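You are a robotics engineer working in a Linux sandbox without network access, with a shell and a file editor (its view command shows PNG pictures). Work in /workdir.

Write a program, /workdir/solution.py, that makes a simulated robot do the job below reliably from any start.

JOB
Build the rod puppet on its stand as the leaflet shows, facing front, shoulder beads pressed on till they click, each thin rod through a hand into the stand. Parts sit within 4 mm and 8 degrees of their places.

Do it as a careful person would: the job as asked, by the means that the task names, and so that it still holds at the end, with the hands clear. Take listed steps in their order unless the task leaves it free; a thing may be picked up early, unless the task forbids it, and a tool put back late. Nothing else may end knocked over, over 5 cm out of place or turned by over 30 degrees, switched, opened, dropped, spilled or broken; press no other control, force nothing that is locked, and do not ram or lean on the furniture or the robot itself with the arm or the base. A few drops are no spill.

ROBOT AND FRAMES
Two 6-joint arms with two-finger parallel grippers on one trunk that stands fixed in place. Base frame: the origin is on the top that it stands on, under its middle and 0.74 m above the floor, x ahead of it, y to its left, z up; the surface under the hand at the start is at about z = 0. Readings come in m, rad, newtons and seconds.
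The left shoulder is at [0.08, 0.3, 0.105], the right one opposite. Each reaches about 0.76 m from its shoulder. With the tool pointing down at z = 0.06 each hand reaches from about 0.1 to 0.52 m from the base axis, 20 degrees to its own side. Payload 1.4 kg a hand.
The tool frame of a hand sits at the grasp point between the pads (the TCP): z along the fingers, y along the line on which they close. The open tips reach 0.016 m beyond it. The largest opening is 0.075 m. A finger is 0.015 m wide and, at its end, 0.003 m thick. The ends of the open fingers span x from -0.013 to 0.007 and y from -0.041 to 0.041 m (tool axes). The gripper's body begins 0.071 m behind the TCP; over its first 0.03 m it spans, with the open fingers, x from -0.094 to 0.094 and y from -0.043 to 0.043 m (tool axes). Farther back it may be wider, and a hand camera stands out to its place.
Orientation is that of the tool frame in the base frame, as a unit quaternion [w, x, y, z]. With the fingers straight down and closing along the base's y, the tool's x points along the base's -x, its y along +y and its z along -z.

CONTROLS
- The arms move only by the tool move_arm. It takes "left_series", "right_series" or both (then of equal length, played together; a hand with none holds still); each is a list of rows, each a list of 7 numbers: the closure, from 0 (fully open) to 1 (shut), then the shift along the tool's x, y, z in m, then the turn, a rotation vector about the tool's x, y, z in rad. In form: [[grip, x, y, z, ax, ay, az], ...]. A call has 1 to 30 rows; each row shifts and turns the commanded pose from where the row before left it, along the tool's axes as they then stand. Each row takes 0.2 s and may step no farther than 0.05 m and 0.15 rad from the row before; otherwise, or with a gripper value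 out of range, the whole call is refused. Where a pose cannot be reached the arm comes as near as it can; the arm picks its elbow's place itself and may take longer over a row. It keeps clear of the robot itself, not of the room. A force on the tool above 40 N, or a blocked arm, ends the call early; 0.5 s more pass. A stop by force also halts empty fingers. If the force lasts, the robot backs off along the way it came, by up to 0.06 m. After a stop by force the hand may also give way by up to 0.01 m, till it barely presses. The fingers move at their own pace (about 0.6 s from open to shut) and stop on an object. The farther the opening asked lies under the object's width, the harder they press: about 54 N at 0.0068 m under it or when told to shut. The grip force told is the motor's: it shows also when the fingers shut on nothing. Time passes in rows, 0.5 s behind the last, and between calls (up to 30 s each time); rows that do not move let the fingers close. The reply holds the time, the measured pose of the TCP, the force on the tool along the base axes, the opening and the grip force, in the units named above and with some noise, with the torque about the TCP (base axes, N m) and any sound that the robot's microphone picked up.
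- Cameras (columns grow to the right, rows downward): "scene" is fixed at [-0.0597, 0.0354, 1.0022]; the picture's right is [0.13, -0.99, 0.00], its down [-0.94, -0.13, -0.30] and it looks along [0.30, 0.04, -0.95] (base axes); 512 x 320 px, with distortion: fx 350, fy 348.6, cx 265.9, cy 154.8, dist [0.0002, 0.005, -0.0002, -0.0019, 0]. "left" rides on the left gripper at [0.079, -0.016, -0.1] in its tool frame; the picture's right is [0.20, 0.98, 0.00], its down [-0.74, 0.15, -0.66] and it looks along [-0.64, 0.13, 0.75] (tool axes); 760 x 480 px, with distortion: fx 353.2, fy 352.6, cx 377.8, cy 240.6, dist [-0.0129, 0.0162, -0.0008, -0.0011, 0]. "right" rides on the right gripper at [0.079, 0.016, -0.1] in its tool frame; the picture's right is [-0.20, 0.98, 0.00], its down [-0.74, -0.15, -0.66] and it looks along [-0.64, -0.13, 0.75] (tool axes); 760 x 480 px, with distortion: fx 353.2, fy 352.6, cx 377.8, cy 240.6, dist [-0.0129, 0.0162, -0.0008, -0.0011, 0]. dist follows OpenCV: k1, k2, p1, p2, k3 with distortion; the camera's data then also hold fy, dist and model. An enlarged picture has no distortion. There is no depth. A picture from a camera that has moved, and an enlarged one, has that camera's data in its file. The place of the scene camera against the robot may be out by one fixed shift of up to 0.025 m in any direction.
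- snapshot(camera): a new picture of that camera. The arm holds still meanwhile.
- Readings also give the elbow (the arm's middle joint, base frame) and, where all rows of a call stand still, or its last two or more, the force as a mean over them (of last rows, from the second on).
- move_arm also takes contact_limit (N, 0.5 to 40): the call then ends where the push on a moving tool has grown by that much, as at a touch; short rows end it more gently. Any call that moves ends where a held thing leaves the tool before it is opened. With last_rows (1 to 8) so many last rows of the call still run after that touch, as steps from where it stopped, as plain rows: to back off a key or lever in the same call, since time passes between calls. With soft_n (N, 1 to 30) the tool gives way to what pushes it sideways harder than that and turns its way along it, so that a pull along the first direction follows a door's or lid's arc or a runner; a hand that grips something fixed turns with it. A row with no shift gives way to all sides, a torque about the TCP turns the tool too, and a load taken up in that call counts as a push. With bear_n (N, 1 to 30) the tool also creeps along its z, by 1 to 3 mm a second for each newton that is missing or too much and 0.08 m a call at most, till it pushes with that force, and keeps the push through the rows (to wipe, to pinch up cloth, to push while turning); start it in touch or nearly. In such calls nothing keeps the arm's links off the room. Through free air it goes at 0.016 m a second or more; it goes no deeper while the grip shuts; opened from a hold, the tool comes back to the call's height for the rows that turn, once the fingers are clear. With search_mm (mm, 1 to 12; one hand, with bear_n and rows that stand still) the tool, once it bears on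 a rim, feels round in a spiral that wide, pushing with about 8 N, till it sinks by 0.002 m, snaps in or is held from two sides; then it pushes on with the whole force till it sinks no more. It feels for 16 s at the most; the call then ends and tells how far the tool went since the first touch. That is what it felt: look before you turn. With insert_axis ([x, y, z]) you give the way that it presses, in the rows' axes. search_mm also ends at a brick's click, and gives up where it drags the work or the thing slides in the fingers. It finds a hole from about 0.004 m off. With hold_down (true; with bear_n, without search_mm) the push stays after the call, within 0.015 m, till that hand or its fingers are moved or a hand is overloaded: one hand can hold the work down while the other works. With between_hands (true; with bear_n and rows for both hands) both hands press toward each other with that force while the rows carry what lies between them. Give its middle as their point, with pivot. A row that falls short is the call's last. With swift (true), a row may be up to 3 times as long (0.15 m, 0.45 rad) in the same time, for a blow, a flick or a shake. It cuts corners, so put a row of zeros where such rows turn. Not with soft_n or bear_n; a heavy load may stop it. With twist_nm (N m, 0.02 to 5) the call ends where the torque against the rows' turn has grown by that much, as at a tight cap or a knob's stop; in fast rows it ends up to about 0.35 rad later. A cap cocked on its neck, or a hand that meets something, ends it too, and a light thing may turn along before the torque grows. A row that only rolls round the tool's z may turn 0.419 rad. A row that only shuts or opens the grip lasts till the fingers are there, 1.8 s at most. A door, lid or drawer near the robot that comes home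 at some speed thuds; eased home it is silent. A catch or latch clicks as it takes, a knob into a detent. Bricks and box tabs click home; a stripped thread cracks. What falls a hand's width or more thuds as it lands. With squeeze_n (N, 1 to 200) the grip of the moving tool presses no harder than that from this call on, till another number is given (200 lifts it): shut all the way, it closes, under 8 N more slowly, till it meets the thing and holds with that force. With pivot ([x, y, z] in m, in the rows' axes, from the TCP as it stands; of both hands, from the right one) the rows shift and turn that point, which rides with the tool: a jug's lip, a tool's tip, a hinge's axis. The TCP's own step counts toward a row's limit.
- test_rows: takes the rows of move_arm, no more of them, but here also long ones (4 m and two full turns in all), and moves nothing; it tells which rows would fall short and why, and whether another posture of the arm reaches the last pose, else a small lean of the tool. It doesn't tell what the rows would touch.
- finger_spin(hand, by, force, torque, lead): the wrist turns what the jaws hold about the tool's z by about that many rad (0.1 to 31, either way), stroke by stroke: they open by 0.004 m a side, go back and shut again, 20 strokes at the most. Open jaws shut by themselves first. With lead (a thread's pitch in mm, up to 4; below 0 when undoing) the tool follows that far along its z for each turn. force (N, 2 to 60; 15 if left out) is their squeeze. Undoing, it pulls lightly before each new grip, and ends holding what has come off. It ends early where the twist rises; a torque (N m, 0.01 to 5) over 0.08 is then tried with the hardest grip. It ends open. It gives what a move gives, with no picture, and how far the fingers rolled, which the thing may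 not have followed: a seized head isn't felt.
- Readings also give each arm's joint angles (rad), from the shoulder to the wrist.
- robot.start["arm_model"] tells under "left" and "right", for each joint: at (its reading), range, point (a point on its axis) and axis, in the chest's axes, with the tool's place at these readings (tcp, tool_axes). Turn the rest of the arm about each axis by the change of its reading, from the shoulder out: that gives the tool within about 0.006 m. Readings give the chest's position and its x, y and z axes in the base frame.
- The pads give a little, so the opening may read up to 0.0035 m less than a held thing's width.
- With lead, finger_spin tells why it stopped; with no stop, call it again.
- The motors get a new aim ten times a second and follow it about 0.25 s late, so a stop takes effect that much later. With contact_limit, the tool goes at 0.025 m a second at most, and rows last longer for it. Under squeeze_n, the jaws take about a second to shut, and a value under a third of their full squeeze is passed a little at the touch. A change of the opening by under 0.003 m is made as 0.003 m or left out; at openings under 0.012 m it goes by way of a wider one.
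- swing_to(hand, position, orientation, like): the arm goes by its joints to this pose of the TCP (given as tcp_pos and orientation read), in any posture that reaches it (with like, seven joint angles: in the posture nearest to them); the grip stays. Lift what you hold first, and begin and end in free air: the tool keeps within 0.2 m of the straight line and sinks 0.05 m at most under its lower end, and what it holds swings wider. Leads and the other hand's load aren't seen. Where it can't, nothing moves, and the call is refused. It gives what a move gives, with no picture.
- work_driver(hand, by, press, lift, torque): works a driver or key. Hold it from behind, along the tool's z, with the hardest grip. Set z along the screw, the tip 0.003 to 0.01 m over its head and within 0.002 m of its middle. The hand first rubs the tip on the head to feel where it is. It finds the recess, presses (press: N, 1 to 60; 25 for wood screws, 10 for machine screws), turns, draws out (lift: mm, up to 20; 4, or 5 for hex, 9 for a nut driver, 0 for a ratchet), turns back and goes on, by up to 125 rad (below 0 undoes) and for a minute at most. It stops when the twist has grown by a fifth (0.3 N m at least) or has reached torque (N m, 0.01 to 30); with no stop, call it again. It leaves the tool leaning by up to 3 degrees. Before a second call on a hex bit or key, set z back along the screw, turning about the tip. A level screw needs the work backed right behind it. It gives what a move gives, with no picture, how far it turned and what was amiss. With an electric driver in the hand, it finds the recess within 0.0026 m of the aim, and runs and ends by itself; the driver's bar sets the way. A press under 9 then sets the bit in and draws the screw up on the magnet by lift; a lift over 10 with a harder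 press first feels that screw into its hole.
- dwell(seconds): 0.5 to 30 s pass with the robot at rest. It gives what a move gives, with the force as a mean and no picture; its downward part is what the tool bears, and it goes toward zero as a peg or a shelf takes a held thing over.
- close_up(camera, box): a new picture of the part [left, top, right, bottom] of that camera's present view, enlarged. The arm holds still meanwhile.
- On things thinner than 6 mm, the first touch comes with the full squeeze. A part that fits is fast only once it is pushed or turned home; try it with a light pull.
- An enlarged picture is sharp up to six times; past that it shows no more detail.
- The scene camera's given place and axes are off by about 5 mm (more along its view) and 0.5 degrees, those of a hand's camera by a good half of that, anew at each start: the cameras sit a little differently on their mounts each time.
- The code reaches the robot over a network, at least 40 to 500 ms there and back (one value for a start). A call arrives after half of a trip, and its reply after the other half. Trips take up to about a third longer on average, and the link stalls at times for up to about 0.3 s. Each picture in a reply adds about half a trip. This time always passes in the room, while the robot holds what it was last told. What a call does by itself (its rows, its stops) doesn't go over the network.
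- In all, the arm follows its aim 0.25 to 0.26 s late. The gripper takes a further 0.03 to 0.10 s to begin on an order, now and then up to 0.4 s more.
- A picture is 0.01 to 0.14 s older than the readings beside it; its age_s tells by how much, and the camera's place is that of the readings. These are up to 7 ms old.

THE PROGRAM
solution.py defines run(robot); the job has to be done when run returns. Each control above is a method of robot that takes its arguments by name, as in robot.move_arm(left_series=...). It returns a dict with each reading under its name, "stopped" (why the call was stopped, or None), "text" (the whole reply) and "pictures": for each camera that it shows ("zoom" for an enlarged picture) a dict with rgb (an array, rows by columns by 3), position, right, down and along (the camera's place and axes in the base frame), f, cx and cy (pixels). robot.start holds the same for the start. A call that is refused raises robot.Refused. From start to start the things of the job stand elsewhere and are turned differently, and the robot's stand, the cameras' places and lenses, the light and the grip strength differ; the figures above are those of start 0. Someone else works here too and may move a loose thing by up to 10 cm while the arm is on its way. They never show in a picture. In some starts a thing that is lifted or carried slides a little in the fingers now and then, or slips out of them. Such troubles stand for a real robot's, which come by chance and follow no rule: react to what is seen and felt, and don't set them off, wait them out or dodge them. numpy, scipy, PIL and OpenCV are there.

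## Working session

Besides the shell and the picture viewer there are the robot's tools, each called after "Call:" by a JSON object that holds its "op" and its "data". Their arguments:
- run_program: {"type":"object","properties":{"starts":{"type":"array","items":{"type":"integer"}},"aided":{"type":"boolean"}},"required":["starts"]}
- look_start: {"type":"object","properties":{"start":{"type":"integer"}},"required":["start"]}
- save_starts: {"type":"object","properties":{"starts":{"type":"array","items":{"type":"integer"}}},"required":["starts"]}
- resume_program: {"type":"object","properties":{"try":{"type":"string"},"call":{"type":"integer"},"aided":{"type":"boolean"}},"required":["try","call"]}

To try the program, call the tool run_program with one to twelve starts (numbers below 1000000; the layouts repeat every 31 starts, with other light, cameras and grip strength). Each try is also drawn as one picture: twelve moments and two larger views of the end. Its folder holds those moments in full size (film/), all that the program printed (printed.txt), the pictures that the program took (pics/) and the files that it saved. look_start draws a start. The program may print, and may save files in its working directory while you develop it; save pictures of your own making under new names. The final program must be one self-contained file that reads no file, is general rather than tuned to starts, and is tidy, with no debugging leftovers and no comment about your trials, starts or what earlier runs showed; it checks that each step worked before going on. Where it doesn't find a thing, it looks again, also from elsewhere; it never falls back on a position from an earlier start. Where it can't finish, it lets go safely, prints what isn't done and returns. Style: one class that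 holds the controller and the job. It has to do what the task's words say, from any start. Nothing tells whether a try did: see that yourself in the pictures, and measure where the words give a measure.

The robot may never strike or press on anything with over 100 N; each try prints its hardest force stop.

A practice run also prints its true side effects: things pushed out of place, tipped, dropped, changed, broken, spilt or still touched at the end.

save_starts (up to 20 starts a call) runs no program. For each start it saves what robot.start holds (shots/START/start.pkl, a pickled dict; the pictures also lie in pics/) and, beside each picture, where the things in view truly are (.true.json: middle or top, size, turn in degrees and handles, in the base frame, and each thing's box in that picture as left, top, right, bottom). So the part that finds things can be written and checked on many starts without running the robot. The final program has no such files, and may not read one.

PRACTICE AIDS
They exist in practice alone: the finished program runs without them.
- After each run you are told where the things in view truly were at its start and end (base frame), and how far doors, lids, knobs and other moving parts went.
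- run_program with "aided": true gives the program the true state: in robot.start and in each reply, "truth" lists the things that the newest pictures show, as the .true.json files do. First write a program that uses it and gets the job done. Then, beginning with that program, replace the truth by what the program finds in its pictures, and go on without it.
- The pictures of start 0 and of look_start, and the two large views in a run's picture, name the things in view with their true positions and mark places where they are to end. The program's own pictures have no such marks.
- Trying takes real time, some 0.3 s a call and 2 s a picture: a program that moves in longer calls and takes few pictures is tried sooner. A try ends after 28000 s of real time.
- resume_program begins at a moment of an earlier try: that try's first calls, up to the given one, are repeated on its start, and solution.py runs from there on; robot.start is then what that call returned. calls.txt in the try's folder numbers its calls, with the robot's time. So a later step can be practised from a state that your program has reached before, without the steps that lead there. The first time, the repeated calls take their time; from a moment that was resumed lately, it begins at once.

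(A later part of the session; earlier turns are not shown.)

```bash
cd /workdir; sed -n 720,960p src/k_job.py
```

```text
            raise Setback(f"the {name} is not seen")
        frame = pose(seen[:3, :3], apply(known, mouth))
        thing.pose, pads = frame @ invert(seen) @ thing.pose, apply(invert(arm.grip), PAD)
        error = apply(thing.pose, pads) - apply(arm.tool, PAD)
        arm.grip = invert(shift(error) @ arm.tool) @ thing.pose
        self.correct(arm, error)
        return frame

    def engage(self, arm, name, mouth, yaw, depth):
        """Brings the held thing's foot a little way into, or onto, the named thing's mouth. Gives the frame there."""
        misses = 0
        for _ in range(12):
            frame = turned_to(self.measure(arm, name, mouth, depth, 0.62 * 0.8 ** misses), yaw)
            foot = apply(invert(frame), arm.held.pose[:3, 3])
            if not 2 < foot[2] < 12 or length(foot[:2]) > 5:
                if foot[2] < 2:
                    self.glide(arm, shift((6 - foot[2]) * UP) @ arm.tool)
                self.carry(arm, frame, 8)
                continue
            frame = frame @ shift(0.7 * spiral(misses - 1))
            for _ in range(4):
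                foot = self.carry(arm, frame, 3, 2.5)
                if length(foot[:2]) < 0.7 and foot[2] < 6:
                    break
            if self.enter(arm, frame, foot[2]):
                return frame
            misses += 1
            self.carry(arm, frame, 7, learning=0)
        raise Setback(f"the {arm.held.kind} does not go onto the {name}")

    def enter(self, arm, frame, height):
        """Lowers the held thing in short steps, which press only lightly. Tells whether it got past the mouth."""
        stalls = 0
        while height > -3.7 and stalls < 2:
            before, height = height, self.carry(arm, frame, min(height - 3.5, -2), 2, 0)[2]
            stalls += before - height < 1.2
        return height <= -3.7

    def lower(self, arm, frame, depth):
        """Slides the held thing down a frame's axis, trying other slants where it sticks. Gives the depth reached."""
        reached, slant, stalls = apply(invert(frame), arm.held.pose[:3, 3])[2], np.eye(4), 0
        while reached > 1 - depth and stalls < 3 + abs(depth) // 15:
            before, aim = reached, max(reached - 14, -depth - 2)
            reached = aim + self.carry(arm, frame @ shift(aim * UP) @ slant, 0, 5, 0)[2]
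            if before - reached > 0.3 * (before - aim):
                continue
            if reached < 3.5 - depth:
                break
            stalls += 1
            slant = pose(rotation(0.02 * spiral(stalls - 1)))
            self.carry(arm, frame @ shift((reached + 3) * UP) @ slant, 0, 5, 0)
        return -reached

    def press(self, arm, frame):
        """Presses the held bead straight down, harder and harder, until it clicks. Tells whether it did."""
        self.clicked, first = False, apply(invert(frame), arm.held.pose[:3, 3])
        lean = -frame[:3, 2] @ point_slopes(arm, arm.joints, arm.grip[:3, 3])[:3] / STIFFNESS
        start = arm.joints + joint_lags(arm, arm.joints)[0]
        for force in range(8, 41, 4):
            self.play(arm, np.linspace(arm.command, start + force * lean, 4)[1:], slack=1)
            if self.clicked or length(apply(invert(frame), arm.held.pose[:3, 3])[:2] - first[:2]) > 4 + 0.45 * force:
                break
        self.play(arm, np.linspace(arm.command, start, 6)[1:])
        return self.clicked

    def thread(self, arm, name, yaw):
        """Passes the held thin rod through the puppet's hand, and leads both to just above the hole in the stand."""
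        step = STEPS[name]
        ring = HAND_RING * [1, np.sign(step.seat[1]), 1]
        self.lower(arm, self.engage(arm, step.above, ring, yaw, entry_height(name)), 18)
        foot = apply(invert(self.measure(arm, step.above, ring, entry_height(name), 1.5)), arm.held.pose[:3, 3])
        if foot[2] > -8 or length(foot[:2]) > 6:
            raise Setback(f"the {name} has not gone through the hand")
        self.lower(arm, turned_to(self.seat_of(name), yaw), -step.depth - 11)
        self.note_heading(step.above, yaw_of(self.seat_of(step.above)))

    def mount(self, arm, name):
        """Puts the held part in its place on the puppet."""
        step = STEPS[name]
        self.look_at_load(arm)
        slack = [(shift(rise * UP) @ invert(arm.grip), arm.width, rise) for rise in (0, 1.5, 3)]
        stroke = self.fitting_strokes(arm, name, grip_table(slack))
        if np.isinf(stroke.costs.min()):
            raise Setback(f"the {name} cannot be fitted as it is held")
        yaw, drop = stroke.yaws[stroke.costs.argmin()], stroke.drops[stroke.costs.argmin()]
        above = turned_to(self.seat_of(name), yaw) @ shift((entry_height(name) + HOVER) * UP)
        self.travel(arm, joints_for(arm, above @ invert(arm.grip)))
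        self.check_grip(arm)
        if step.kind == "thin rod":
            self.thread(arm, name, yaw)
        mouth = step.seat + step.depth * UP
        for _ in range(3):
            frame = self.engage(arm, step.parent, mouth, yaw, step.depth)
            if self.press(arm, frame) if step.kind == "bead" else self.lower(arm, frame, step.depth - drop) > 8:
                break
        else:
            raise Setback(f"the {name} does not go home")
        self.note_heading(name, yaw_of(arm.held.pose))
        self.built.append(name)
        self.let_go(arm, step.depth - drop + HOVER)

    def check_seat(self, name):
        """Sees how a fitted part sits, and notes that: its heading, and whether it leans or has stuck on its way."""
        step, thing = STEPS[name], self.things[name]
        thing.pose = seat = turned_to(self.seat_of(name), yaw_of(thing.pose))
        slim = step.kind == "thin rod"
        point, reach = apply(seat, 110 * UP) if slim else middle_of(thing), max(0.6 * height_of(step.kind), 55)
        for wanted in (0.8, 0.4, 0.2):
            views = self.observe([(part, point, 0.8 * reach) for part in (thing, self.things[step.above])], reach, wanted, self.arms)
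            for view in views:
                align(view, [self.things[n] for n in ("stand", *self.built)], self.around())
            self.line_up(step.above, views)
            best = None
            for height in np.arange(0, step.depth + 4, 6):
                trial = self.try_fitted(name, views, seat @ shift(height * UP), doubt_of((0.7, 0.7, 2), (1 + slim, 1 + slim, 10)))
                trial.merit -= 0.08 * (height > 0)
                best = trial if not best or trial.merit > best.merit else best
                if best.merit > 0.45:
                    break
            height = (best.pose - seat)[2, 3]
            if best.merit > 0.2 and (height < 3 or wanted < 0.8):
                self.note_heading(name, yaw_of(best.pose))
                if slim:
                    thing.pose = pose(swing(UP, apply(best.pose, 115 * UP) - seat[:3, 3]), seat[:3, 3])
                thing.pose = thing.pose @ shift(height * (height >= 3 and step.kind != "bead") * UP)
                return
        raise Missing(thing, "does not sit in its place")

    def settle(self, name):
        """Turns, rights and lowers a fitted part until it sits as it should. Tells whether that was needed."""
        thing = self.things[name]
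        for attempt in range(6):
            self.check_seat(name)
            off = invert(self.seat_of(name)) @ thing.pose
            turned = 0 if thing.kind in ROUND else abs(yaw_of(off)) / (0.2 if name in POSTS else 0.06)
            if max(turned, length(off[:2, 2]) / 0.03) < 1 + 0.2 * attempt and off[2, 3] < 3 + attempt:
                return attempt > 0
            self.park_both()
            plan = self.plan_turn(name)
            heading = yaw_of(thing.pose) + plan.turn
            self.pick(plan.handle, plan)
            path = shift(apply(plan.arm.held.pose - plan.start, apply(plan.grip.tool, PAD))) @ plan.path
            for frame in [*path, path[-1]]:
                self.carry(plan.arm, frame, off[2, 3] + 0.5, 5)
            if off[2, 3] > 2:
                self.lower(plan.arm, path[-1] @ shift(off[2, 3] * UP), off[2, 3])
            self.note_heading(name, heading)
            self.let_go(plan.arm, approach_height(plan.arm.held.kind) + off[2, 3])
        raise Setback(f"the {name} does not sit as it should")

    def fetch(self, name):
        """Takes a part up; if no arm can fit it from where it is, stands it down again in a better place."""
        self.park_both()
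        self.take_stock()
        plan = self.plan(name)
        self.pick(name, plan)
        self.stored.discard(name)
        self.lift(plan.arm)
        if plan.spot is not None:
            self.stand_down(plan.arm, plan.spot)

    def add_part(self, name):
        """Does whatever a part still needs in order to sit in its place."""
        for _ in range(4):
            if name in self.built:
                return self.settle(name)
            if not any(arm.held for arm in self.arms):
                self.fetch(name)
            for arm in self.arms:
                if arm.held:
                    self.mount(arm, name)
        raise Setback(f"no arm gets hold of the {name} in a way that suits")

    def recover(self, setback):
        """Gets the hands clear after a setback. A loose part stays in the hand that holds it."""
        if isinstance(setback, Missing):
            self.forget(setback.thing)
        for arm in self.arms:
            with contextlib.suppress(Setback):
                if any(arm.held is self.things.get(name, False) for name in [*self.built, *self.stored]):
                    arm.held = None
                if not arm.held and arm.closure == 1:
                    self.open_to(arm, opening_for(arm.width))
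                if joint_room(arm.joints) < -0.3:
                    self.regain(arm, arm.rest)
                self.withdraw(arm)

    def persist(self, action, *arguments):
        """Takes up an action again after each setback, a few times."""
        for _ in range(6):
            try:
                return action(*arguments)
            except Setback as setback:
                self.recover(setback)
        return action(*arguments)

    def look_around(self):
        views = self.survey()
        self.lay_out_room(views)
        self.seek([*HOLDERS, *LOOSE_PARTS], views)
        self.face_torso(views)

    def build(self):
        for name in STEPS:
            if name in ("collar", "first thin rod"):
                self.persist(self.settle, "torso")
            if name not in self.built:
                self.persist(self.add_part, name)
        for _ in range(3):
            if not any([self.persist(self.add_part, name) for name in ("first thin rod", "second thin rod", "head", "crown")]):
                break

    def clear_hands(self):
        """Stands down whatever a hand still holds, and takes both hands away from the work."""
        for arm in self.arms:
            spots = self.free_spots(arm.held) if arm.held else []
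            if len(spots):
                strokes = self.table_strokes(arm, arm.held, spots, grip_table([(shift(3 * UP) @ invert(arm.grip), arm.width, 0)]))
                with contextlib.suppress(Setback):
                    self.stand_down(arm, strokes.poses[strokes.costs.argmin(), 0])
        self.persist(self.park_both)

    def run(self):
        try:
            self.look_around()
            self.build()
        except Setback as setback:
            print(f"Not finished: {setback}. Not fitted:", ", ".join(n for n in STEPS if n not in self.built) or "nothing")
            self.recover(setback)
        with contextlib.suppress(Setback):
            self.clear_hands()


def run(robot):
    PuppetBuilder(robot).run()
```

```bash
cd /workdir; cat src/b_parts.py src/h_choosing.py
```

```text
# ---------------------------------------------------------------- the things of the job

# Each colour's shades: redness, blueness and brightness (see tones), then their deviations.
SHADES = {
    TABLE: [(0.01, 0.00, -0.07, 0.05, 0.05, 0.24)],
    WOOD: [(-0.16, -0.03, 0.53, 0.04, 0.04, 0.20), (-0.19, -0.12, 0.54, 0.05, 0.15, 0.20),
           (-0.09, -0.16, -0.02, 0.05, 0.10, 0.25), (-0.08, -0.32, -0.1, 0.05, 0.08, 0.25)],
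    GOLD: [(0.08, -0.74, -0.19, 0.05, 0.08, 0.22), (-0.02, -0.59, 0.03, 0.05, 0.09, 0.19),
           (-0.10, -0.51, 0.34, 0.04, 0.07, 0.20), (-0.16, -0.33, 0.65, 0.06, 0.11, 0.24)],
    RED: [(0.66, -0.09, -0.99, 0.10, 0.12, 0.28), (0.50, 0.10, -0.57, 0.11, 0.10, 0.22),
          (0.30, 0.25, 0.01, 0.11, 0.05, 0.22)],
    GREEN: [(-0.49, -0.21, -0.80, 0.11, 0.07, 0.19), (-0.71, -0.05, -0.05, 0.09, 0.09, 0.30)],
    BLUE: [(-0.23, 0.42, -0.74, 0.09, 0.11, 0.29), (-0.47, 0.58, -0.37, 0.07, 0.06, 0.38)],
    WHITE: [(-0.20, 0.08, 0.18, 0.05, 0.05, 0.28), (-0.26, 0.16, 0.69, 0.04, 0.05, 0.22)],
    BLACK: [(-0.09, 0.11, -1.08, 0.10, 0.09, 0.28)],
    BROWN: [(0.06, -0.08, -0.63, 0.04, 0.05, 0.24), (-0.03, 0.03, -0.27, 0.05, 0.06, 0.19),
            (0.12, -0.15, -1.15, 0.07, 0.10, 0.25)],
    BATIK: [(0.15, -0.22, -0.93, 0.04, 0.07, 0.18), (0.05, -0.08, -0.75, 0.06, 0.07, 0.18),
            (-0.21, 0.12, 0.12, 0.05, 0.05, 0.21), (-0.08, 0.02, -0.27, 0.04, 0.05, 0.18)],
    GREY: [(-0.29, 0.25, -0.15, 0.06, 0.08, 0.40), (-0.15, 0.10, -0.7, 0.07, 0.09, 0.30)],
    BORE: [(-0.12, 0.06, -1.20, 0.11, 0.30, 0.48), (-0.86, -0.18, -0.95, 0.06, 0.08, 0.35),
           (0.12, -0.05, -1.6, 0.08, 0.12, 0.30)],
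}

# Each thing's origin is at the foot of its axis; z is up and x is its front.
STAND_TOP = 26
SOCKET_FLOOR = 6
HAND_HOLES = {"red arm": (46, -41, STAND_TOP), "blue arm": (46, 41, STAND_TOP)}
ROD_HOLES = {"main rod": (-5, -75, SOCKET_FLOOR), "first thin rod": (-5, 0, SOCKET_FLOOR),
             "second thin rod": (-5, 70, SOCKET_FLOOR)}
POSTS = {arm: (-12, 40 * side, 72) for arm, side in (("red arm", -1), ("blue arm", 1))}
SHOULDERS = {arm: (0, 29 * side, 32) for arm, side in (("red arm", -1), ("blue arm", 1))}
HAND_RING = np.array([45.6, 10.1, -36.4])
PIN = [(3.0, 0, WOOD), (3.0, 19.7, WOOD), (2.0, 21.2, WOOD), (0, 21.5)]
SLEEVE = [(3.3, 0, GOLD), (7.7, 0, GOLD), (7.8, 11.6, GOLD), (6.8, 13.2, GOLD), (3.3, 13.2, BORE), (3.3, 0)]
BEAD = [(0, 0, RED), (5.5, 0, RED), (7.0, 2.1, RED), (7.2, 10.7, RED), (6.4, 11.9, GOLD), (3.2, 15, GOLD), (0, 15)]
TORSO = (lathe([(6.3, 0, GREEN), (11, 0, GREEN), (11, 50, GREEN), (6.3, 50, BORE), (6.3, 0)])
         + [c for side in (-1, 1) for c in
            lathe([(12.0, 0, GREEN), (11.9, 9.8, GREEN), (14.4, 30.1, GREEN), (14.3, 42.8, GREEN), (10.5, 49.9)], (0, 3.8 * side, 0))
            + disc(4, (0, 10.4 * side, 49.8), GREEN) + [c for x in (-5, 5) for c in disc(3.6, (x, 8.7 * side, 49.8), GREEN)]
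            + limb((0, 16 * side, 26.9), (0, 26 * side, 27.1), 5.0, 5.5, [(0, GREEN)])
            + lathe([(0, 21, GOLD), (4.6, 22.7, GOLD), (7.8, 28, GOLD), (7.7, 32, GOLD), (3.0, 32)], (0, 29 * side, 0))])


def puppet_arm(side, cuff):
    shoulder, elbow, hand = (0, 14.0 * side, 2.9), (-2.5, 17.1 * side, -36.0), HAND_RING * [1, side, 1] - 9.5 * UP
    return shape(lathe(SLEEVE)
                 + limb((0, 7 * side, 8.3), shoulder, 4.2, 5.7, [(0, WHITE)]) + ball(shoulder, 5.8, WHITE)
                 + limb(shoulder, elbow, 5.2, 4.0, [(0, WHITE), (13.9, cuff), (23.7, WHITE)]) + ball(elbow, 4.6, WHITE)
                 + limb(elbow, (40, 10.9 * side, -41.9), 4.4, 3.0, [(0, WHITE), (21.0, cuff), (37.5, WHITE)])
                 + lathe([(3.6, 0, WHITE), (5.9, 0, WHITE), (6.8, 1.6, WHITE), (6.8, 7.5, WHITE), (5.5, 9.8, WHITE),
                          (3.6, 9.4, WHITE), (3.6, 0)], hand)
                 + ball((52.8, 10.0 * side, -41.4), 4.3, WHITE))


SHAPES = {
    "stand": shape(
        disc(6.3, (0, 0, STAND_TOP), BORE) + [c for at in HAND_HOLES.values() for c in disc(2.8, at, BORE)],
        [box((-45, 68), (-70, 70), (0, STAND_TOP), BROWN),
         box((-11.5, 11.5), (70, 92), (0, 3), GREY), box((-11.5, 11.5), (-92, -70), (0, 3), GREY)]),
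    "leaflet": shape([], [block([(x, y, z) for x, z in ((0, 0), (-186, 266), (-194, 266), (-194, 0)) for y in (-210, 210)], NOTHING)]),
    "rod holder": shape([], [box((-35, 35), (-110, 110), (0, 26), WOOD)]),
    "arm holder": shape(
        [c for x, y, z in POSTS.values() for c in lathe([(7.5, 15, WOOD), (7.5, z, WOOD), (2.4, z, WOOD), (2.4, 84, WOOD), (0, 84)], (x, y, 0))],
        [box((-30, 30), (-85, 85), (0, 15.1), WOOD)]),
    "main rod": shape(lathe([(0, 0, WOOD), (4.5, 0, WOOD), (6, 2.7, WOOD), (6, 187.3, WOOD), (4.5, 190, WOOD), (0, 190)])),
    "thin rod": shape(lathe([(0, 0, WOOD), (1.5, 0, WOOD), (2.5, 2, WOOD), (2.5, 110, BROWN), (6.0, 112.5, BROWN), (6.0, 124.2, BROWN),
                             (3.1, 128, BROWN), (0, 128)])),
    "skirt": shape(lathe([(6.3, 0, WOOD), (27.0, 0, BATIK), (22.9, 39, BATIK), (17.6, 78, WOOD), (6.3, 78, BORE), (6.3, 0)])),
    "sash": shape(lathe([(7.3, 0, RED), (18.0, 0, RED), (19.7, 1.6, RED), (19.9, 2.7, GOLD), (20, 4.3, RED),
                         (20, 9.7, GOLD), (19.9, 11.3, RED), (19.7, 12.4, RED), (18.0, 14, RED),
                         (7.3, 14, BORE), (6.4, 13, BORE), (6.4, 1, BORE), (7.3, 0)])),
    "torso": shape(TORSO + [c for at in SHOULDERS.values() for c in lathe(PIN, at)]),
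    "beaded torso": shape(TORSO + [c for at in SHOULDERS.values() for c in lathe(SLEEVE, at) + lathe(BEAD, at + 13.5 * UP)]),
    "red arm": puppet_arm(-1, RED),
    "blue arm": puppet_arm(1, BLUE),
    "bead": shape(lathe(BEAD)),
    "collar": shape(lathe([(6.3, 0, BLUE), (17.2, 0, BLUE), (17.0, 9.0, GOLD), (9.3, 12, GOLD), (6.3, 12, BORE), (6.3, 0)])),
    "head": shape(
        lathe([(0, 0, WHITE), (11.9, 0, WHITE), (10.7, 14.0, WHITE), (11, 20)])
        + lathe([(9.2, 14, WHITE), (14.3, 20, WHITE), (16.5, 28, WHITE), (17.0, 38, WHITE), (15.2, 51)], (3.3, 0, 0))
        + [c for side in (-1, 1) for c in
           lathe([(16.4, 47.7, GOLD), (19.4, 54, GOLD), (19.1, 58.9, GOLD), (0, 60.0)], (2.4 * side, 0, 0))]
        + lathe([(5.0, 59, WOOD), (5.0, 69.2, WOOD), (3.7, 72, WOOD), (0, 72)])
        + lathe([(7.1, 17, BLACK), (14.0, 24, BLACK), (17.7, 34, BLACK), (16.9, 44, BLACK), (15.7, 51)], (-7.6, 0, 0))
        + limb((17.8, 0, 42), (26.2, 0, 31.4), 1.9, 2.5, [(0, WHITE)]) + ball((26.6, 0, 31.0), 2.6, WHITE)
        + limb((-23.0, 0, 32.0), (-30.2, 0, 44.5), 6.5, 4.8, [(0, BLACK)]) + ball((-30.2, 0, 44.7), 4.7, BLACK)
        + limb((-29.6, 0, 44.6), (-24.8, 0, 53.4), 4.5, 2.6, [(0, BLACK)])
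        + [c for side in (-1, 1) for c in
           lathe([(0, 25.3, GOLD), (5.7, 31, GOLD), (6.9, 38, GOLD), (6.0, 45, GOLD), (0, 49.0)], (-3.3, 15.2 * side, 0))]),
    "crown": shape(lathe([(0, 0, GOLD), (18.1, 0, GOLD), (18.6, 12.2, GOLD), (15.5, 16.0, RED),
                          (16.2, 22.1, RED), (14.6, 24.5, GOLD), (8.9, 32.1, GOLD), (4.1, 36.0, GOLD), (5.7, 38.0, GOLD), (2.0, 42, GOLD), (0, 42)])),
}
ROUND = {"main rod", "thin rod", "skirt", "sash", "bead", "collar", "crown"}

# The walls, and the back of the table with its tins, as seen from the stand, which is screwed to the table.
SURROUNDINGS = [box((-500, -395), (-1500, 700), (0, 1500), NOTHING), box((-500, 1000), (595, 700), (0, 1500), NOTHING),
                box((-400, -240), (260, 600), (0, 56), NOTHING)]
LEAFLET_FOOT = (-187, -3, 0)
WORK_LOW, WORK_HIGH = np.array([-320, -580]), np.array([400, 580])


def seated(kind, parent, seat, depth, above=None):
    return Record(kind=kind, parent=parent, seat=np.array(seat, float), depth=depth, above=above or parent)


# The parts in the leaflet's order: what each goes on, where it sits on that, how deep it slides to get there,
# and which part it then lies just above.
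STEPS = {
    "main rod": seated("main rod", "stand", (0, 0, SOCKET_FLOOR), 20),
    "skirt": seated("skirt", "main rod", (0, 0, 20), 170, "stand"),
    "sash": seated("sash", "main rod", (0, 0, 98), 92, "skirt"),
    "torso": seated("torso", "main rod", (0, 0, 112), 78, "sash"),
    "red arm": seated("red arm", "torso", SHOULDERS["red arm"], 21.5),
    "blue arm": seated("blue arm", "torso", SHOULDERS["blue arm"], 21.5),
    "first bead": seated("bead", "torso", SHOULDERS["red arm"] + 13.5 * UP, 8, "red arm"),
    "second bead": seated("bead", "torso", SHOULDERS["blue arm"] + 13.5 * UP, 8, "blue arm"),
    "collar": seated("collar", "main rod", (0, 0, 162), 28, "torso"),
    "head": seated("head", "main rod", (0, 0, 174), 16, "collar"),
    "crown": seated("crown", "head", (0, 0, 60), 12),
    "first thin rod": seated("thin rod", "stand", HAND_HOLES["red arm"] - 20 * UP, 20, "red arm"),
    "second thin rod": seated("thin rod", "stand", HAND_HOLES["blue arm"] - 20 * UP, 20, "blue arm"),
}
HOLDERS = {"rod holder": ROD_HOLES, "arm holder": POSTS}


def thing_at(kind, frame, doubt=None):
    return Record(kind=kind, shape=SHAPES[kind], pose=frame, doubt=doubt, support=0.0, shown=0)
# ---------------------------------------------------------------- choosing grips and viewpoints

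def hold(at, width, closing=(0,), cost=0.0):
    """A way to hold a thing: the pads' middle, the width there, and the lines of closing in degrees from its x."""
    return Record(at=np.array(at, float), width=width, closing=closing, cost=cost)


def arm_holds(side):
    return [hold((0, 0, 12.5), 15.5, (-15, 0, 15)), hold((0, 0, 13.5), 15.5, (-30, 30), 0.7),
            hold(HAND_RING * [1, side, 1] - 2 * UP, 13.5, (75, 90, 105), 2.5)]


HOLDS = {
    "main rod": [hold((0, 0, z), 12) for z in (150, 164, 178)],
    "thin rod": [hold((0, 0, 120), 12)],
    "skirt": [hold((0, 0, z), 58 - 0.27 * z) for z in (48, 58, 68)],
    "sash": [hold((0, 0, 11.5), 39)],
    "torso": [hold((0, 0, 38), 29), hold((0, 0, 45), 64, (90,), 1)]
             + [hold((0, y, 45), 6, range(-60, 61, 15), 1.5) for y in (-29, 29)],
    "red arm": arm_holds(-1),
    "blue arm": arm_holds(1),
    "bead": [hold((0, 0, 13), 14)],
    "collar": [hold((0, 0, 11), 34)],
    "head": [hold((0, 0, 71.5), 10, range(0, 180, 15)), hold((0, 0, 57), 38.5, (0,), 1.5), hold((0, 0, 57), 43, (90,), 1.5)],
    "crown": [hold((0, 0, 11.5), 37)],
}
SPINS = np.array([upright(0, 0, yaw) for yaw in np.radians(np.arange(0, 360, 10))])
HOVER = 18


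def height_of(kind):
    return SHAPES[kind].rims[:, 2].max()


def foot_radius(kind):
    rims = SHAPES[kind].rims
    return rims[np.abs(rims[:, 2]) < 3, 6].max()


def approach_height(kind):
    return max(height_of(kind) - HOLDS[kind][0].at[2] + 30, 40)


def tool_holding(at, closing, tilt):
    """The tool's pose with its pads at a point; a tilt below zero puts the camera under the hand."""
    turn = rotation(UP * np.radians(closing + 90)) @ rotation([0, -np.radians(tilt), 0]) * [1, -1, -1]
    return pose(turn, at) @ shift(-PAD)


def grip_table(rows):
    return np.rec.array(rows, dtype=[("tool", float, (4, 4)), ("width", float), ("cost", float)])


@functools.cache
def grips_of(kind):
    """The tool poses, in a thing's frame, with which a hand may hold it; the width and awkwardness of each."""
    rows = []
    for way in HOLDS[kind]:
        balls = np.concatenate([hand_balls(side, way.width + spare) for side, spare in zip(SIDES, (3, 12))])
        margins = balls[:, 3] + 0.08 * np.maximum(-balls[:, 2], 0)
        for closing, half, tilt in itertools.product(way.closing, [0] if kind in ROUND else [0, 180], range(-72, 37, 6)):
            tool = tool_holding(way.at, closing + half, tilt)
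            if (gap_to_shape(SHAPES[kind], apply(tool, balls[:, :3])) - np.where(balls[:, 2] > -60, balls[:, 3], margins)).min() > 0.2:
                rows.append((tool, way.width, way.cost + (tilt / 60) ** 2))
    return grip_table(rows)


def opening_for(width):
    """How far the fingers stand apart on their way to and from a grip of this width."""
    return np.minimum(width + np.where(width < 8, 12, 16), WIDEST)


def stroke_costs(arm, tools, openings, rise, things):
    """How awkward it is to move the tool straight up from each pose and back; infinite where that cannot be done."""
    joints = np.array([joints_for(arm, shift(height * UP) @ tools) for height in np.linspace(0, rise, 2 + int(rise / 45))])
    room = joint_room(joints).min(0)
    far = length(tools[:, :2, 3] - arm_base(arm.side)[:2])
    costs = np.where(room > 0.07, 0.25 / np.clip(room, 0.07, 0.5) + (far / 450) ** 2, np.inf)
    for trouble in arm.shunned:
        costs += 4 * (np.abs(joints - trouble).max(2) < 0.25).any(0)
    for postures, flare, price in [*((postures, 0.04, np.inf) for postures in joints), (joints[0], 0.12, 1.5)]:
        left = np.flatnonzero(np.isfinite(costs))
        for some in np.array_split(left, len(left) // 300 + 1):
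            costs[some] += np.where(arm_clearance(arm, postures[some], openings[some], things, 2, flare=flare) > 0.7, 0, price)
    return costs


def best_strokes(arm, kind, frames, grips, rise, things):
    """For a thing in each of some poses, held with each grip: the least cost, and its pose spun to give that."""
    spun = np.asarray(frames)[:, None] @ (SPINS if kind in ROUND else SPINS[:1])
    tools = spun[:, :, None] @ grips.tool
    level, costs = np.abs(tools[..., 2, 1]) < 0.12, np.full(tools.shape[:3], np.inf)
    costs[level] = stroke_costs(arm, tools[level], (opening_for(grips.width) * level)[level], rise, things)
    return Record(costs=costs.min(1), poses=spun[np.arange(len(spun))[:, None], costs.argmin(1)])


def viewpoints(arm, point, things, steepness, chance, count=5000):
    """Postures, well clear of the things, in which an arm's camera faces a point. The nearest come first."""
    back = chance.normal(size=(count, 3))
    back[:, 2] = steepness * np.abs(back[:, 2])
    along, distance = -unit(back), np.sort(chance.uniform(140, 520, count))
    right = unit(np.cross(along, chance.normal(size=(count, 3))))
    cameras = np.tile(np.eye(4), (count, 1, 1))
    aside = rotation(chance.uniform((-0.36, -0.4, 0), (0, 0.4, 0), (count, 3)))
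    cameras[:, :3, :3] = np.stack([right, np.cross(along, right), along], -1) @ aside
    cameras[:, :3, 3] = point - along * distance[:, None]
    joints = joints_for(arm, cameras @ invert(arm.mount))
    joints = joints[joint_room(joints) > 0.12]
    return joints[arm_clearance(arm, joints, WIDEST, things, 46) > 45]


def edge_knowledge(thing, view, things, point, reach):
    """The inverse covariance of a thing's place, as its edges near a point would give it in a view."""
    edges = visible_edges(thing, view, [other for other in [*things, *view.robot] if other is not thing])
    normals = edges.normals[length(edges.points - point) < reach]
    floor = np.hypot(0.1, 0.4 * length(point - view.pose[:3, 3]) / view.f)
    return np.linalg.inv(np.linalg.inv(normals.T @ normals / 0.6 ** 2 + 1e-4 * np.eye(3)) + floor ** 2 * np.eye(3))


def vagueness(knowledge):
    """How uncertain the places of some things are against each other, in mm; their heights count less."""
    return np.sqrt(np.diag(np.linalg.inv(knowledge + np.eye(3) / 9).sum(0)) @ [1, 1, 0.2])
```

```bash
cd /workdir; cat src/f_arm.py src/g_planning.py; cat tools/dev.py
```

```text
# ---------------------------------------------------------------- the arms

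# Joints, as counted here: azimuth, shoulder, elbow, wrist pitch, wrist yaw, roll.
SIDES = {"left": 1, "right": -1}
JOINT_LOW = np.array([-2.5, -1.53, 0.45, -1.53, -1.53, -2.05])
JOINT_HIGH = np.array([2.5, 2.05, 3.0, 1.53, 1.53, 2.05])
UPPER_ARM, FOREARM, FOREARM_BEND, WRIST = 264.0, 252.24, 0.24017, 74.3
WRIST_TO_TOOL = np.array([44.0, 0.0, 166.0])
STIFFNESS = np.array([80, 80, 80, 10, 10, 10]) * 1e3
FRICTION = np.array([2.8, 8.5, 0.2, 10.2, 9.0, 6.8]) * 1e-3
LOAD_FRICTION = np.array([0, 1.33, 2.5, 6.0, 8.0, 0]) * 1e-3
SAG = np.array([0, 0.5, 0.65, 1.0, 11.0, 0]) * 1e-3
STOPPING_ERROR = np.array([1.4, 1.8, 2.4, 3.0, 2.2, 2.2]) * 1e-3
WIDEST = 75.0
FINGERTIP = np.array([6.5, 1.5, 16.0])
PAD = np.array([1.0, 0.0, 9.0])
# Sections through a finger: z, least x, thickness. Its edge on the camera's side is at x = 7.5.
FINGER = np.array([(16, -6, 3.4), (-10, -28, 7.2), (-17, -35, 8.5), (-41, -62, 18), (-56, -95, 24), (-68, -95, 24)])


def arm_base(side):
    return np.array([60.0, 300.0 * SIDES[side], 105.0])


def joint_turn(angles, axis, then=(0, 0, 0)):
    """Poses that turn by the angles about x, y or z and then step along the turned axes."""
    frames = np.tile(np.eye(4), (*np.shape(angles), 1, 1))
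    i, j = (axis + 1) % 3, (axis + 2) % 3
    frames[..., i, i] = frames[..., j, j] = np.cos(angles)
    frames[..., j, i], frames[..., i, j] = np.sin(angles), -np.sin(angles)
    frames[..., :3, 3] = frames[..., :3, :3] @ np.asarray(then, float)
    return frames


def link_frames(side, joints):
    """Frames at the elbow, at the forearm's end, at the wrist's middle and at the tool."""
    q = np.moveaxis(joints, -1, 0)
    elbow = shift(arm_base(side)) @ joint_turn(q[0], 2, (20, 0, 0)) @ joint_turn(q[1], 1, UPPER_ARM * UP)
    forearm = elbow @ joint_turn(q[2] - FOREARM_BEND, 1, FOREARM * UP)
    wrist = forearm @ joint_turn(q[3] + FOREARM_BEND, 1, WRIST * UP)
    return elbow, forearm, wrist, wrist @ joint_turn(-q[4], 0) @ joint_turn(q[5], 2, WRIST_TO_TOOL)


def solve_joints(side, tools):
    """The joint angles for tool poses; not a number where they are out of reach."""
    wrist = tools[..., :3, 3] - tools[..., :3, :3] @ WRIST_TO_TOOL - arm_base(side)
    azimuth = np.arctan2(wrist[..., 1], wrist[..., 0])
    turn = joint_turn(-azimuth, 2) @ tools
    slant = np.arctan2(turn[..., 0, 2], turn[..., 2, 2]) % (2 * np.pi)
    out, up = length(wrist[..., :2]) - 20 - WRIST * np.sin(slant), wrist[..., 2] - WRIST * np.cos(slant)
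    with np.errstate(invalid="ignore"):
        bend = np.arccos((out ** 2 + up ** 2 - UPPER_ARM ** 2 - FOREARM ** 2) / (2 * UPPER_ARM * FOREARM))
    shoulder = np.arctan2(out, up) - np.arctan2(FOREARM * np.sin(bend), UPPER_ARM + FOREARM * np.cos(bend))
    return np.stack([azimuth, shoulder, bend + FOREARM_BEND, slant - shoulder - bend - FOREARM_BEND,
                     np.arcsin(np.clip(turn[..., 1, 2], -1, 1)), np.arctan2(turn[..., 1, 0], turn[..., 1, 1])], -1)


def joint_room(joints):
    """How far the tightest joint is from its limit."""
    return np.nan_to_num(np.minimum(joints - JOINT_LOW, JOINT_HIGH - joints), nan=-1).min(-1)


def tool_at(arm, joints):
    """Where the tool truly is, on the table's map, when the joints read so."""
    return arm.footing @ link_frames(arm.side, joints + arm.offsets)[3]


def joints_for(arm, tools):
    return solve_joints(arm.side, invert(arm.footing) @ tools) - arm.offsets


def point_slopes(arm, joints, point):
    """How a point of the tool shifts and turns, along the map's axes, as each joint turns: a column to a joint."""
    frames = tool_at(arm, joints + 1e-5 * np.eye(7, 6)) @ shift(point)
    turns = Rotation.from_matrix(frames[:6, :3, :3] @ frames[6, :3, :3].T).as_rotvec()
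    return np.c_[frames[:6, :3, 3] - frames[6, :3, 3], turns].T / 1e-5


def joint_lags(arm, joints):
    """How far each joint's command must lead it: in the mean, and more than that in the direction of its motion."""
    frames = link_frames(arm.side, joints + 1e-5 * np.eye(7, 6))
    energy = 2 * frames[0][:, 2, 3] + frames[1][:, 2, 3] + 1.3 * (frames[3] @ [-40, 0, -120, 1])[:, 2]
    load = (energy[6] - energy[:6]) * 1e3
    return arm.bias - SAG * load, FRICTION + LOAD_FRICTION * np.abs(load)


def sparing_change(arm, change, point):
    """A change of the joints that does much the same for a point of the tool, but leaves some of them stuck."""
    slopes = point_slopes(arm, arm.joints + change, point) * np.c_[[1, 1, 0.5, 60, 60, 40]]
    sets = np.array(list(itertools.product([0, 1], repeat=6)))
    options = np.linalg.pinv(slopes * sets[:, None]) @ slopes @ change
    errors = length((options - change) @ slopes.T) ** 2 + sets @ (length(slopes.T) * STOPPING_ERROR) ** 2
    return options[errors.argmin()]


def calibrate(arm):
    """Fits an arm's footing, joint offsets and camera mount to its located views. Gives the weighted errors."""
    spread = np.r_[15, 15, 4, np.full(3, 0.02), np.full(6, 0.05), np.full(3, arm.mount_spread), np.full(3, 0.006)]
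    joints, unseen, weights = (np.array(column) for column in zip(*(
        (s.joints, invert(s.pose), np.linalg.cholesky(np.linalg.inv(s.doubt + doubt_of(0.4, 0.12))).T) for s in arm.sightings)))

    def errors(values):
        arm.calibration, actual, foot = values, values * spread, shift(arm_base(arm.side) * [1, 1, 0])
        arm.footing = foot @ from_step(actual[:6]) @ invert(foot)
        arm.offsets, arm.mount = actual[6:12], arm.given_mount @ from_step(actual[12:])
        gaps = unseen @ tool_at(arm, joints) @ arm.mount
        gaps = np.c_[gaps[:, :3, 3], Rotation.from_matrix(gaps[:, :3, :3]).as_rotvec()]
        return np.r_[(weights @ gaps[..., None]).ravel(), values]

    return errors(least_squares(errors, arm.calibration, loss="soft_l1", f_scale=2, ftol=1e-4).x)


def find_fingertips(views, mount, opening):
    """The camera's mount, shifted so that the open fingers' tips lie where its views show them, or None."""
    view = Record(**{**vars(views[0]), "pose": mount})
    tips = np.array([(FINGERTIP + [0, opening / 2, 0]) * [1, side, 1] for side in (-1, 1)])
    found = []
    for tip in tips:
        ahead = unit(project(view, tip) - project(view, tip - 10 * UP))
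        steps = np.arange(-40, 40, 0.25)
        grid = project(view, tip) + steps[:, None, None] * ahead + steps[:, None] * ahead[::-1] * [1, -1]
        redness = np.percentile([sample(v.rgb, grid).astype(float) @ [1, 0, -1] for v in views], 75, axis=0)
        blobs = ndimage.label(redness < (np.percentile(redness[:40], 8) + np.median(redness[-100:])) / 2)[0]
        rows, columns = np.nonzero(blobs == 1 + np.bincount(blobs[0], minlength=2)[1:].argmax())
        if not len(rows):
            return None
        found.append(grid[rows.max(), int(round(columns[rows > rows.max() - 10].mean()))])

    def errors(offset):
        view.pose = shift(offset) @ mount
        return (project(view, tips) - found).ravel()

    result = least_squares(errors, np.zeros(3))
    return shift(result.x) @ mount if np.abs(result.fun).max() < 2.5 and length(result.x) < 14 else None
# ---------------------------------------------------------------- keeping clear

def beads_along(start, end, radius, count):
    return [(*place, radius) for place in np.linspace(start, end, count)]


# Balls (x, y, z, radius) that cover the links, in the frames that link_frames gives.
LINK_BALLS = [np.array(balls) for balls in (
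    beads_along((0, 0, -150), (0, 0, -50), 45, 3) + [(0, 0, 0, 55)],
    beads_along((-45, 0, -215), (-8, 0, -50), 48, 4) + [(0, 0, 0, 48)],
    [(-15, 0, -35, 45), (-25, 0, 0, 48)],
    [ball for y in (-35, -12, 12, 35) for ball in beads_along((-84, y, -78), (-6, y, -78), 18, 4)]
    + beads_along((-44, 0, -115), (-44, 0, -185), 36, 3) + [(-84, 0, -102, 20)] + beads_along((0, 0, -124), (64, 0, -118), 15, 4))]


def finger_balls():
    balls = []
    for z in (14, 10, 5, -1, -8, -16, -25, -35, -46, -58):
        least, thickness = (np.interp(-z, -FINGER[:, 0], column) for column in FINGER.T[1:])
        radius = thickness / 2
        balls += beads_along((least + radius, radius, z), (7.5 - radius, radius, z), radius, 4 if z > 0 else 6)
    return np.array(balls)


FINGER_BALLS = finger_balls()


def hand_balls(side, opening):
    finger = FINGER_BALLS + [0, opening / 2, 0, 0]
    return np.r_[finger, finger * [1, -1, 1, 1], LINK_BALLS[3], [(87, -17 * SIDES[side], -114, 23)]]


def thing_balls(thing):
    points = line_points(thing.shape, np.array([500.0, 0, 0]), 9)[0]
    return points[np.unique(points // 7, axis=0, return_index=True)[1]]


@functools.lru_cache(64)
def hand_shape(side, opening):
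    fingers = [block([(x, way * (opening / 2 + y), z) for z, least, thick in FINGER[first:last] for x in (least, 7.5)
                      for y in (0, thick)], GREY) for way in (-1, 1) for first, last in ((0, 3), (2, 4), (3, 6))]
    camera = -17 * SIDES[side]
    return shape(lathe([(29, -90, GREY), (29, -200, GREY), (0, -200)], (-44, 0, 0))
                 + limb((-16, 0, -125), (85, camera, -120), 9, 9, [(0, GREY)]),
                 [*fingers, box((-96, 7), (-48, 48), (-90, -61), GREY), box((-95, -72), (-20, 20), (-111, -90), GREY),
                  box((76, 100), (camera - 13, camera + 13), (-127, -109), GREY)])


LINK_SHAPES = [shape([cone for *at, radius in balls for cone in ball(at, radius - 4, GREY)]) for balls in LINK_BALLS[:3]]
TURRET = shape(lathe([(58, 0, GREY), (45, 20, GREY), (58, 110, GREY), (40, 160, GREY), (0, 160)]))
MAST = shape(lathe([(58, 0, GREY), (58, 15, GREY), (35, 60, GREY), (35, 1000)]))


def arm_things(arm, joints, opening):
    """An arm as things that hide, or stand in the way of, others. The last is its hand."""
    frames = link_frames(arm.side, joints + arm.offsets)
    return [Record(shape=form, pose=arm.footing @ frame, berth=12)
            for form, frame in zip([*LINK_SHAPES, hand_shape(arm.side, round(opening))], frames)]


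def clearance(centres, radii, things, enough):
    """For each row of balls, the least gap to the things and to the table, counted up to what is enough."""
    gaps = np.minimum((centres[..., 2] - radii).min(1), enough)
    for thing in things:
        sizes = radii + getattr(thing, "berth", 0)
        squares = ((centres - apply(thing.pose, thing.shape.middle)) ** 2).sum(2)
        rows, columns = np.nonzero(squares < (thing.shape.radius + sizes + enough) ** 2)
        if len(rows):
            found = gap_to_shape(thing.shape, apply(invert(thing.pose), centres[rows, columns]))
            np.minimum.at(gaps, rows, found - sizes[columns])
    return gaps


def too_folded(side, joints, centres, radii):
    """For each posture, whether the hand's balls come too near the upper arm or base, or the wrist too near the axis."""
    elbow, _, wrist, tool = shift(arm_base(side) * [-1, -1, 0]) @ np.array(link_frames(side, joints))
    near = length(wrist[:, :2, 3]) < 65
    for frames, low, high, berth in ((tool, (0, -71, 0), (0, 71, 38), 42), (invert(elbow) @ tool, -UPPER_ARM * UP, 0, 49)):
        local = apply_each(frames, centres)
        near |= (length(local - np.clip(local, low, high)) < radii + berth).any(1)
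    return near


def arm_clearance(arm, joints, opening, things, enough, load=(), flare=0.0):
    """The least gap of an arm, and of its load's points (tool frame), in each posture.

    With a flare, the arm counts as thicker by that share of the distance from its fingertips."""
    hand = np.r_[hand_balls(arm.side, 0), np.c_[np.reshape(load, (-1, 3)), np.ones(len(load))]]
    finger = np.r_[np.repeat([1, -1], len(FINGER_BALLS)), np.zeros(len(hand) - 2 * len(FINGER_BALLS))]
    opened = hand[:, :3] + np.outer(opening, finger)[..., None] * [0, 0.5, 0]
    frames = arm.footing @ np.array(link_frames(arm.side, joints + arm.offsets))
    centres = np.concatenate(list(map(apply_each, frames, [*(balls[:, :3] for balls in LINK_BALLS[:3]), opened])), 1)
    radii = np.r_[np.concatenate(LINK_BALLS[:3])[:, 3] + 200 * flare,
                  hand[:, 3] + flare * np.maximum(length((hand[:, :3] - PAD)[:, ::2]) - 10, 0)]
    gaps = clearance(centres, radii, things, enough)
    folded = too_folded(arm.side, joints, opened, hand[:, 3] + 16 * np.abs(finger) * (hand[:, 2] < -10))
    return np.where(folded, np.minimum(gaps, -5), gaps)


JOINT_LEVER = np.array([400, 400, 350, 250, 200, 130])


def between(start, end, stride):
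    """Postures from just after the start to the end, such that no point moves much more than a stride."""
    count = int(np.ceil(max(length((end - start) * JOINT_LEVER) / stride, 1)))
    return np.linspace(start, end, count + 1)[1:]


def find_way(start, goal, gap_of, wanted=28):
    """Postures that lead from start to goal with a good gap to everything, or None."""
    ends = np.array([start, goal])
    end_gaps = gap_of(ends, wanted)

    def free_steps(a, b):
        path = between(a, b, 12)
        needed = (end_gaps - 3 + 0.12 * length((path[:, None] - ends) * JOINT_LEVER)).min(1)
        blocked = np.flatnonzero(gap_of(path, wanted) < np.minimum(needed, wanted - 3))
        return (path[:max(blocked[0] - 1, 0)], False) if len(blocked) else (path, True)

    def grow(tree, towards):
        branch = min(tree, key=lambda branch: length((branch[-1] - towards) * JOINT_LEVER))
        steps, arrived = free_steps(branch[-1], towards)
        if len(steps):
            tree.append([*branch, steps[-1]])
        return len(steps), arrived

    if free_steps(start, goal)[1]:
        return [goal]
    chance, trees, ways = np.random.default_rng(0), ([[start]], [[goal]]), []
    for turn in range(600):
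        near = ends[turn % 2] + chance.random() ** 2 * (ends[1 - turn % 2] - ends[turn % 2])
        near = near + (chance.normal(size=6) * 70 - [0, 90, 30, 0, 0, 0]) / JOINT_LEVER * chance.uniform(0.3, 1 + turn / 200)
        if grow(trees[turn % 2], np.clip(near, JOINT_LOW + 0.06, JOINT_HIGH - 0.06))[0]:
            if grow(trees[1 - turn % 2], trees[turn % 2][-1][-1])[1]:
                ways.append(trees[0][-1] + trees[1][-1][-2::-1])
        if len(ways) >= 3:
            break
    if not ways:
        return None
    way = min(ways, key=lambda way: length(np.diff(way, axis=0) * JOINT_LEVER).sum())
    short = [start]
    while len(way) > 1:
        way = way[next(k for k in range(len(way) - 1, 0, -1) if k == 1 or free_steps(way[0], way[k])[1]):]
        short.append(way[0])
    return short[1:]
"""dev harness: log.txt, fit overlays (ov/), state pickles per step (state_<step>.pkl) for resume (tmp/resume.txt = path of state)"""
import os
os.environ['OPENBLAS_NUM_THREADS']='1'
from dv import overlay
from ga import *
import traceback
from judge import judge
cv2.setNumThreads(1)
S=Record(calls=0,t=0,n=0,reply=None,steps=0,plays=[],truths=[])
def log(*a):
    with open('log.txt','a') as f: print('%4d %4.0f'%(S.calls,S.t),*a,file=f)
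def v(x,p=1): return '('+' '.join('%.*f'%(p,a) for a in np.ravel(x))+')'
class Spy:
    def __init__(s,r): s.r=r;s.start=r.start;s.Refused=r.Refused
    def __getattr__(s,n):
        def call(**k):
            try: r=getattr(s.r,n)(**k)
            except s.Refused as e: log('REFUSED',n,str(e)[:200]);raise
            S.calls+=1;S.t=r.get('t',S.t)
            if 'left_opening' in r: S.reply=r
            if r.get('truth'): S.truths.append((S.calls,n,r['truth']))
            if r.get('stopped'): log('STOPPED',r['stopped'])
            for l in r['text'].split('\n'):
                if any(w in l.lower() for w in('heard','short','clear of')): log('TEXT',l[:200])
            return r
        return call
def wrap(name,before=None,after=None):
    f=getattr(PuppetBuilder,name,None)
    if not f: return
    def g(b,*a,**k):
        if before: before(b,*a,**k)
        try: r=f(b,*a,**k)
        except Setback as e:
            if not hasattr(e,'seen'): e.seen=1;log('SETBACK',name,type(e).__name__,e)
            raise
        if after: after(r,b,*a,**k)
        return r
    setattr(PuppetBuilder,name,g)
def force(arm): return v(S.reply[arm.side+'_contact_force'],0)
def ov(b,tag,things,views):
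    os.makedirs('ov',exist_ok=True);ims=[]
    for w in views:
        im=(255*(w.rgb/255)**.8).astype(np.uint8)
        for t,c in zip(things[::-1],((0,255,255),(255,0,255),(0,255,0))):
            for p in project(w,visible_edges(t,w,[o for o in b.around()+w.robot if o is not t]).points): cv2.circle(im,(int(p[0]*16),int(p[1]*16)),16,c,-1,cv2.LINE_AA,4)
        ims.append(im[:,120:640] if im.shape[1]>700 else im)
    if ims: mont('ov/%04d_%s.jpg'%(S.calls,tag),ims,len(ims))
_fit=G['fit']
def fit2(m,views,things):
    p=[t.pose for t in m];dd=[t.doubt for t in m];_fit(m,views,things)
    if S.steps and m:
        os.makedirs('fits',exist_ok=True)
        V=[Record(**{**vars(w),'order':0,'sighting':0,'rgb':cv2.imencode('.jpg',w.rgb[...,::-1],[cv2.IMWRITE_JPEG_QUALITY,97,cv2.IMWRITE_JPEG_SAMPLING_FACTOR,cv2.IMWRITE_JPEG_SAMPLING_FACTOR_444])[1]}) for w in views]
        f='fits/%04d_%s.pkl'%(S.calls,m[-1].kind.replace(' ',''))
        if not os.path.exists(f): pickle.dump((m,V,things,list(zip(p,dd))),open(f,'wb'))
        log('  fit',''.join(w.camera[0] for w in views),*['%s s%d/%d d%s r%s'%(t.kind,100*t.support,t.shown,v(t.pose[:3,3]-q[:3,3]),v(np.degrees(Rotation.from_matrix(t.pose[:3,:3]@q[:3,:3].T).as_rotvec()))) for t,q in zip(m,p)]);ov(S.b,m[-1].kind.replace(' ',''),m,views)
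G['fit']=fit2
def save(b,name):
    S.steps+=1
    r=b.robot;b.robot=None;f='state_%s.pkl'%name.replace(' ','_');pickle.dump((vars(b),S.calls),open(f+'2'*os.path.exists(f),'wb'));b.robot=r;log('=== STEP',name,'cpu %.0f'%time.process_time())
def pl(p,b,n): log('plan',n,p.arm.side,'tilt %d w%d cost %.1f at%s'%(np.degrees(np.arcsin(p.grip.tool[2,0])),p.grip.width,p.cost,v(p.start[:3,3],0)),'spot'+v(p.spot[:2,3],0) if getattr(p,'spot',None) is not None else '',v(getattr(p,'turn',0),2))
wrap('persist',lambda b,f,*a:f.__name__=='g' or save(b,f.__name__[0]+' '+(a or ['end'])[0]));wrap('forget',lambda b,t:log('FORGET',t.kind));wrap('plan',None,pl);wrap('plan_turn',None,pl)
wrap('find',None,lambda r,b,n,*a,**k:log('find',n,n in b.things,r and ('%.2f'%r.merit,v(r.pose[:3,3],0))))
wrap('explore',None,lambda r,b,V,h:log('explore',len(h),[(w.camera,getattr(w,'located',0)) for w in r]))
wrap('carry',None,lambda r,b,arm,f,h,*a,**k:log('  carry %.1f'%h,v(upright(0,0,yaw_of(f))[:3,:3]@r),'F',force(arm),'op %.1f'%arm.opening))
wrap('pick',None,lambda r,b,n,p:log('picked op %.1f'%p.arm.opening,'off',v(apply(p.arm.grip@p.grip.tool,PAD)-PAD)))
wrap('measure',None,lambda r,b,arm,par,m,*a:log(' measured',v(arm.held.pose[:3,3]-r[:3,3]),'tilt',v(np.degrees(arm.held.pose[:2,2])),v(np.degrees(r[:2,2]))))
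def hm(r,b,n):
    o=invert(b.seat_of(n))@b.things[n].pose
    log('home',n,'top',v(o[:2,2]*115),'h %.1f'%o[2,3],'' if STEPS[n].kind in ROUND else 'yaw %.1f'%np.degrees(yaw_of(o)),'| yaws',*['%.0f'%np.degrees(yaw_of(invert(b.things['stand'].pose)@b.things[k].pose)) for k in('torso','red arm','blue arm','head') if k in b.built],'| true',report(b))
wrap('check_seat',None,hm);wrap('is_in',None,lambda r,*a:log('is_in',r));wrap('press',None,lambda r,*a:log('press',r))
def report(b,full=False):
    if not S.truths: return ''
    return judge(S.truths,full)
_al=G['align']
def al(view,*a):
    p=view.pose;_al(view,*a)
    if length((view.pose-p)[:3,3])>6: log('  align',view.camera,v((view.pose-p)[:3,3]))
G['align']=al
wrap('let_go',lambda b,*a:log('let go'))
_cm=G['chest_mark']
def cm(*a):
    r=_cm(*a);log('chest %.2f'%r);return r
G['chest_mark']=cm
_play=PuppetBuilder.play
def play2(b,arm,P,*a,**k):
    q0,c0=arm.joints,arm.command
    try: return _play(b,arm,P,*a,**k)
    finally:
        r=S.reply;S.plays.append(dict(call=S.calls,side=arm.side,q0=q0,c0=c0,P=np.array(P),q=arm.joints,F=r[arm.side+'_contact_force'],T=r[arm.side+'_ft_torque'],raw=r[arm.side+'_joint angles'],by=[f.name for f in traceback.extract_stack() if f.filename=='src'],held=arm.held and arm.held.kind,text=r['text'],other=b.other(arm).joints))
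PuppetBuilder.play=play2
del run
def run(robot):
    r=Spy(robot)
    try:
        if robot.start.get('t',99)>1:
            w=open('/workdir/tmp/resume.txt').read().split();k=os.getcwd().split('start')[1].split('_')[0]
            d,S.calls=pickle.load(open('/workdir/runs/'+[x for x in w if x.split('/')[0].split('start')[1].split('_')[0]==k][0],'rb'))
            b=S.b=PuppetBuilder.__new__(PuppetBuilder);vars(b).update(d);b.robot=r
            for t in b.things.values(): t.shape=SHAPES[t.kind]
            b.take_readings(r.dwell(seconds=0.5))
        else:
            b=S.b=PuppetBuilder(r)
            if not os.path.exists('/workdir/tmp/exp.py'): b.look_around()
        if os.path.exists('/workdir/tmp/exp.py'): exec(open('/workdir/tmp/exp.py').read(),{**globals(),'b':b});return
        b.build();b.clear_hands();r.snapshot(camera='scene');print('done');log('END',report(b,True))
    except Exception as e:
        log('ERROR',[(f.name,f.lineno) for f in traceback.extract_tb(e.__traceback__) if f.filename=="src"],repr(e));print(b.built[-1:],repr(e))
    pickle.dump(S.plays,open('plays.pkl','wb'));pickle.dump(S.truths,open('truths.pkl','wb'))
```

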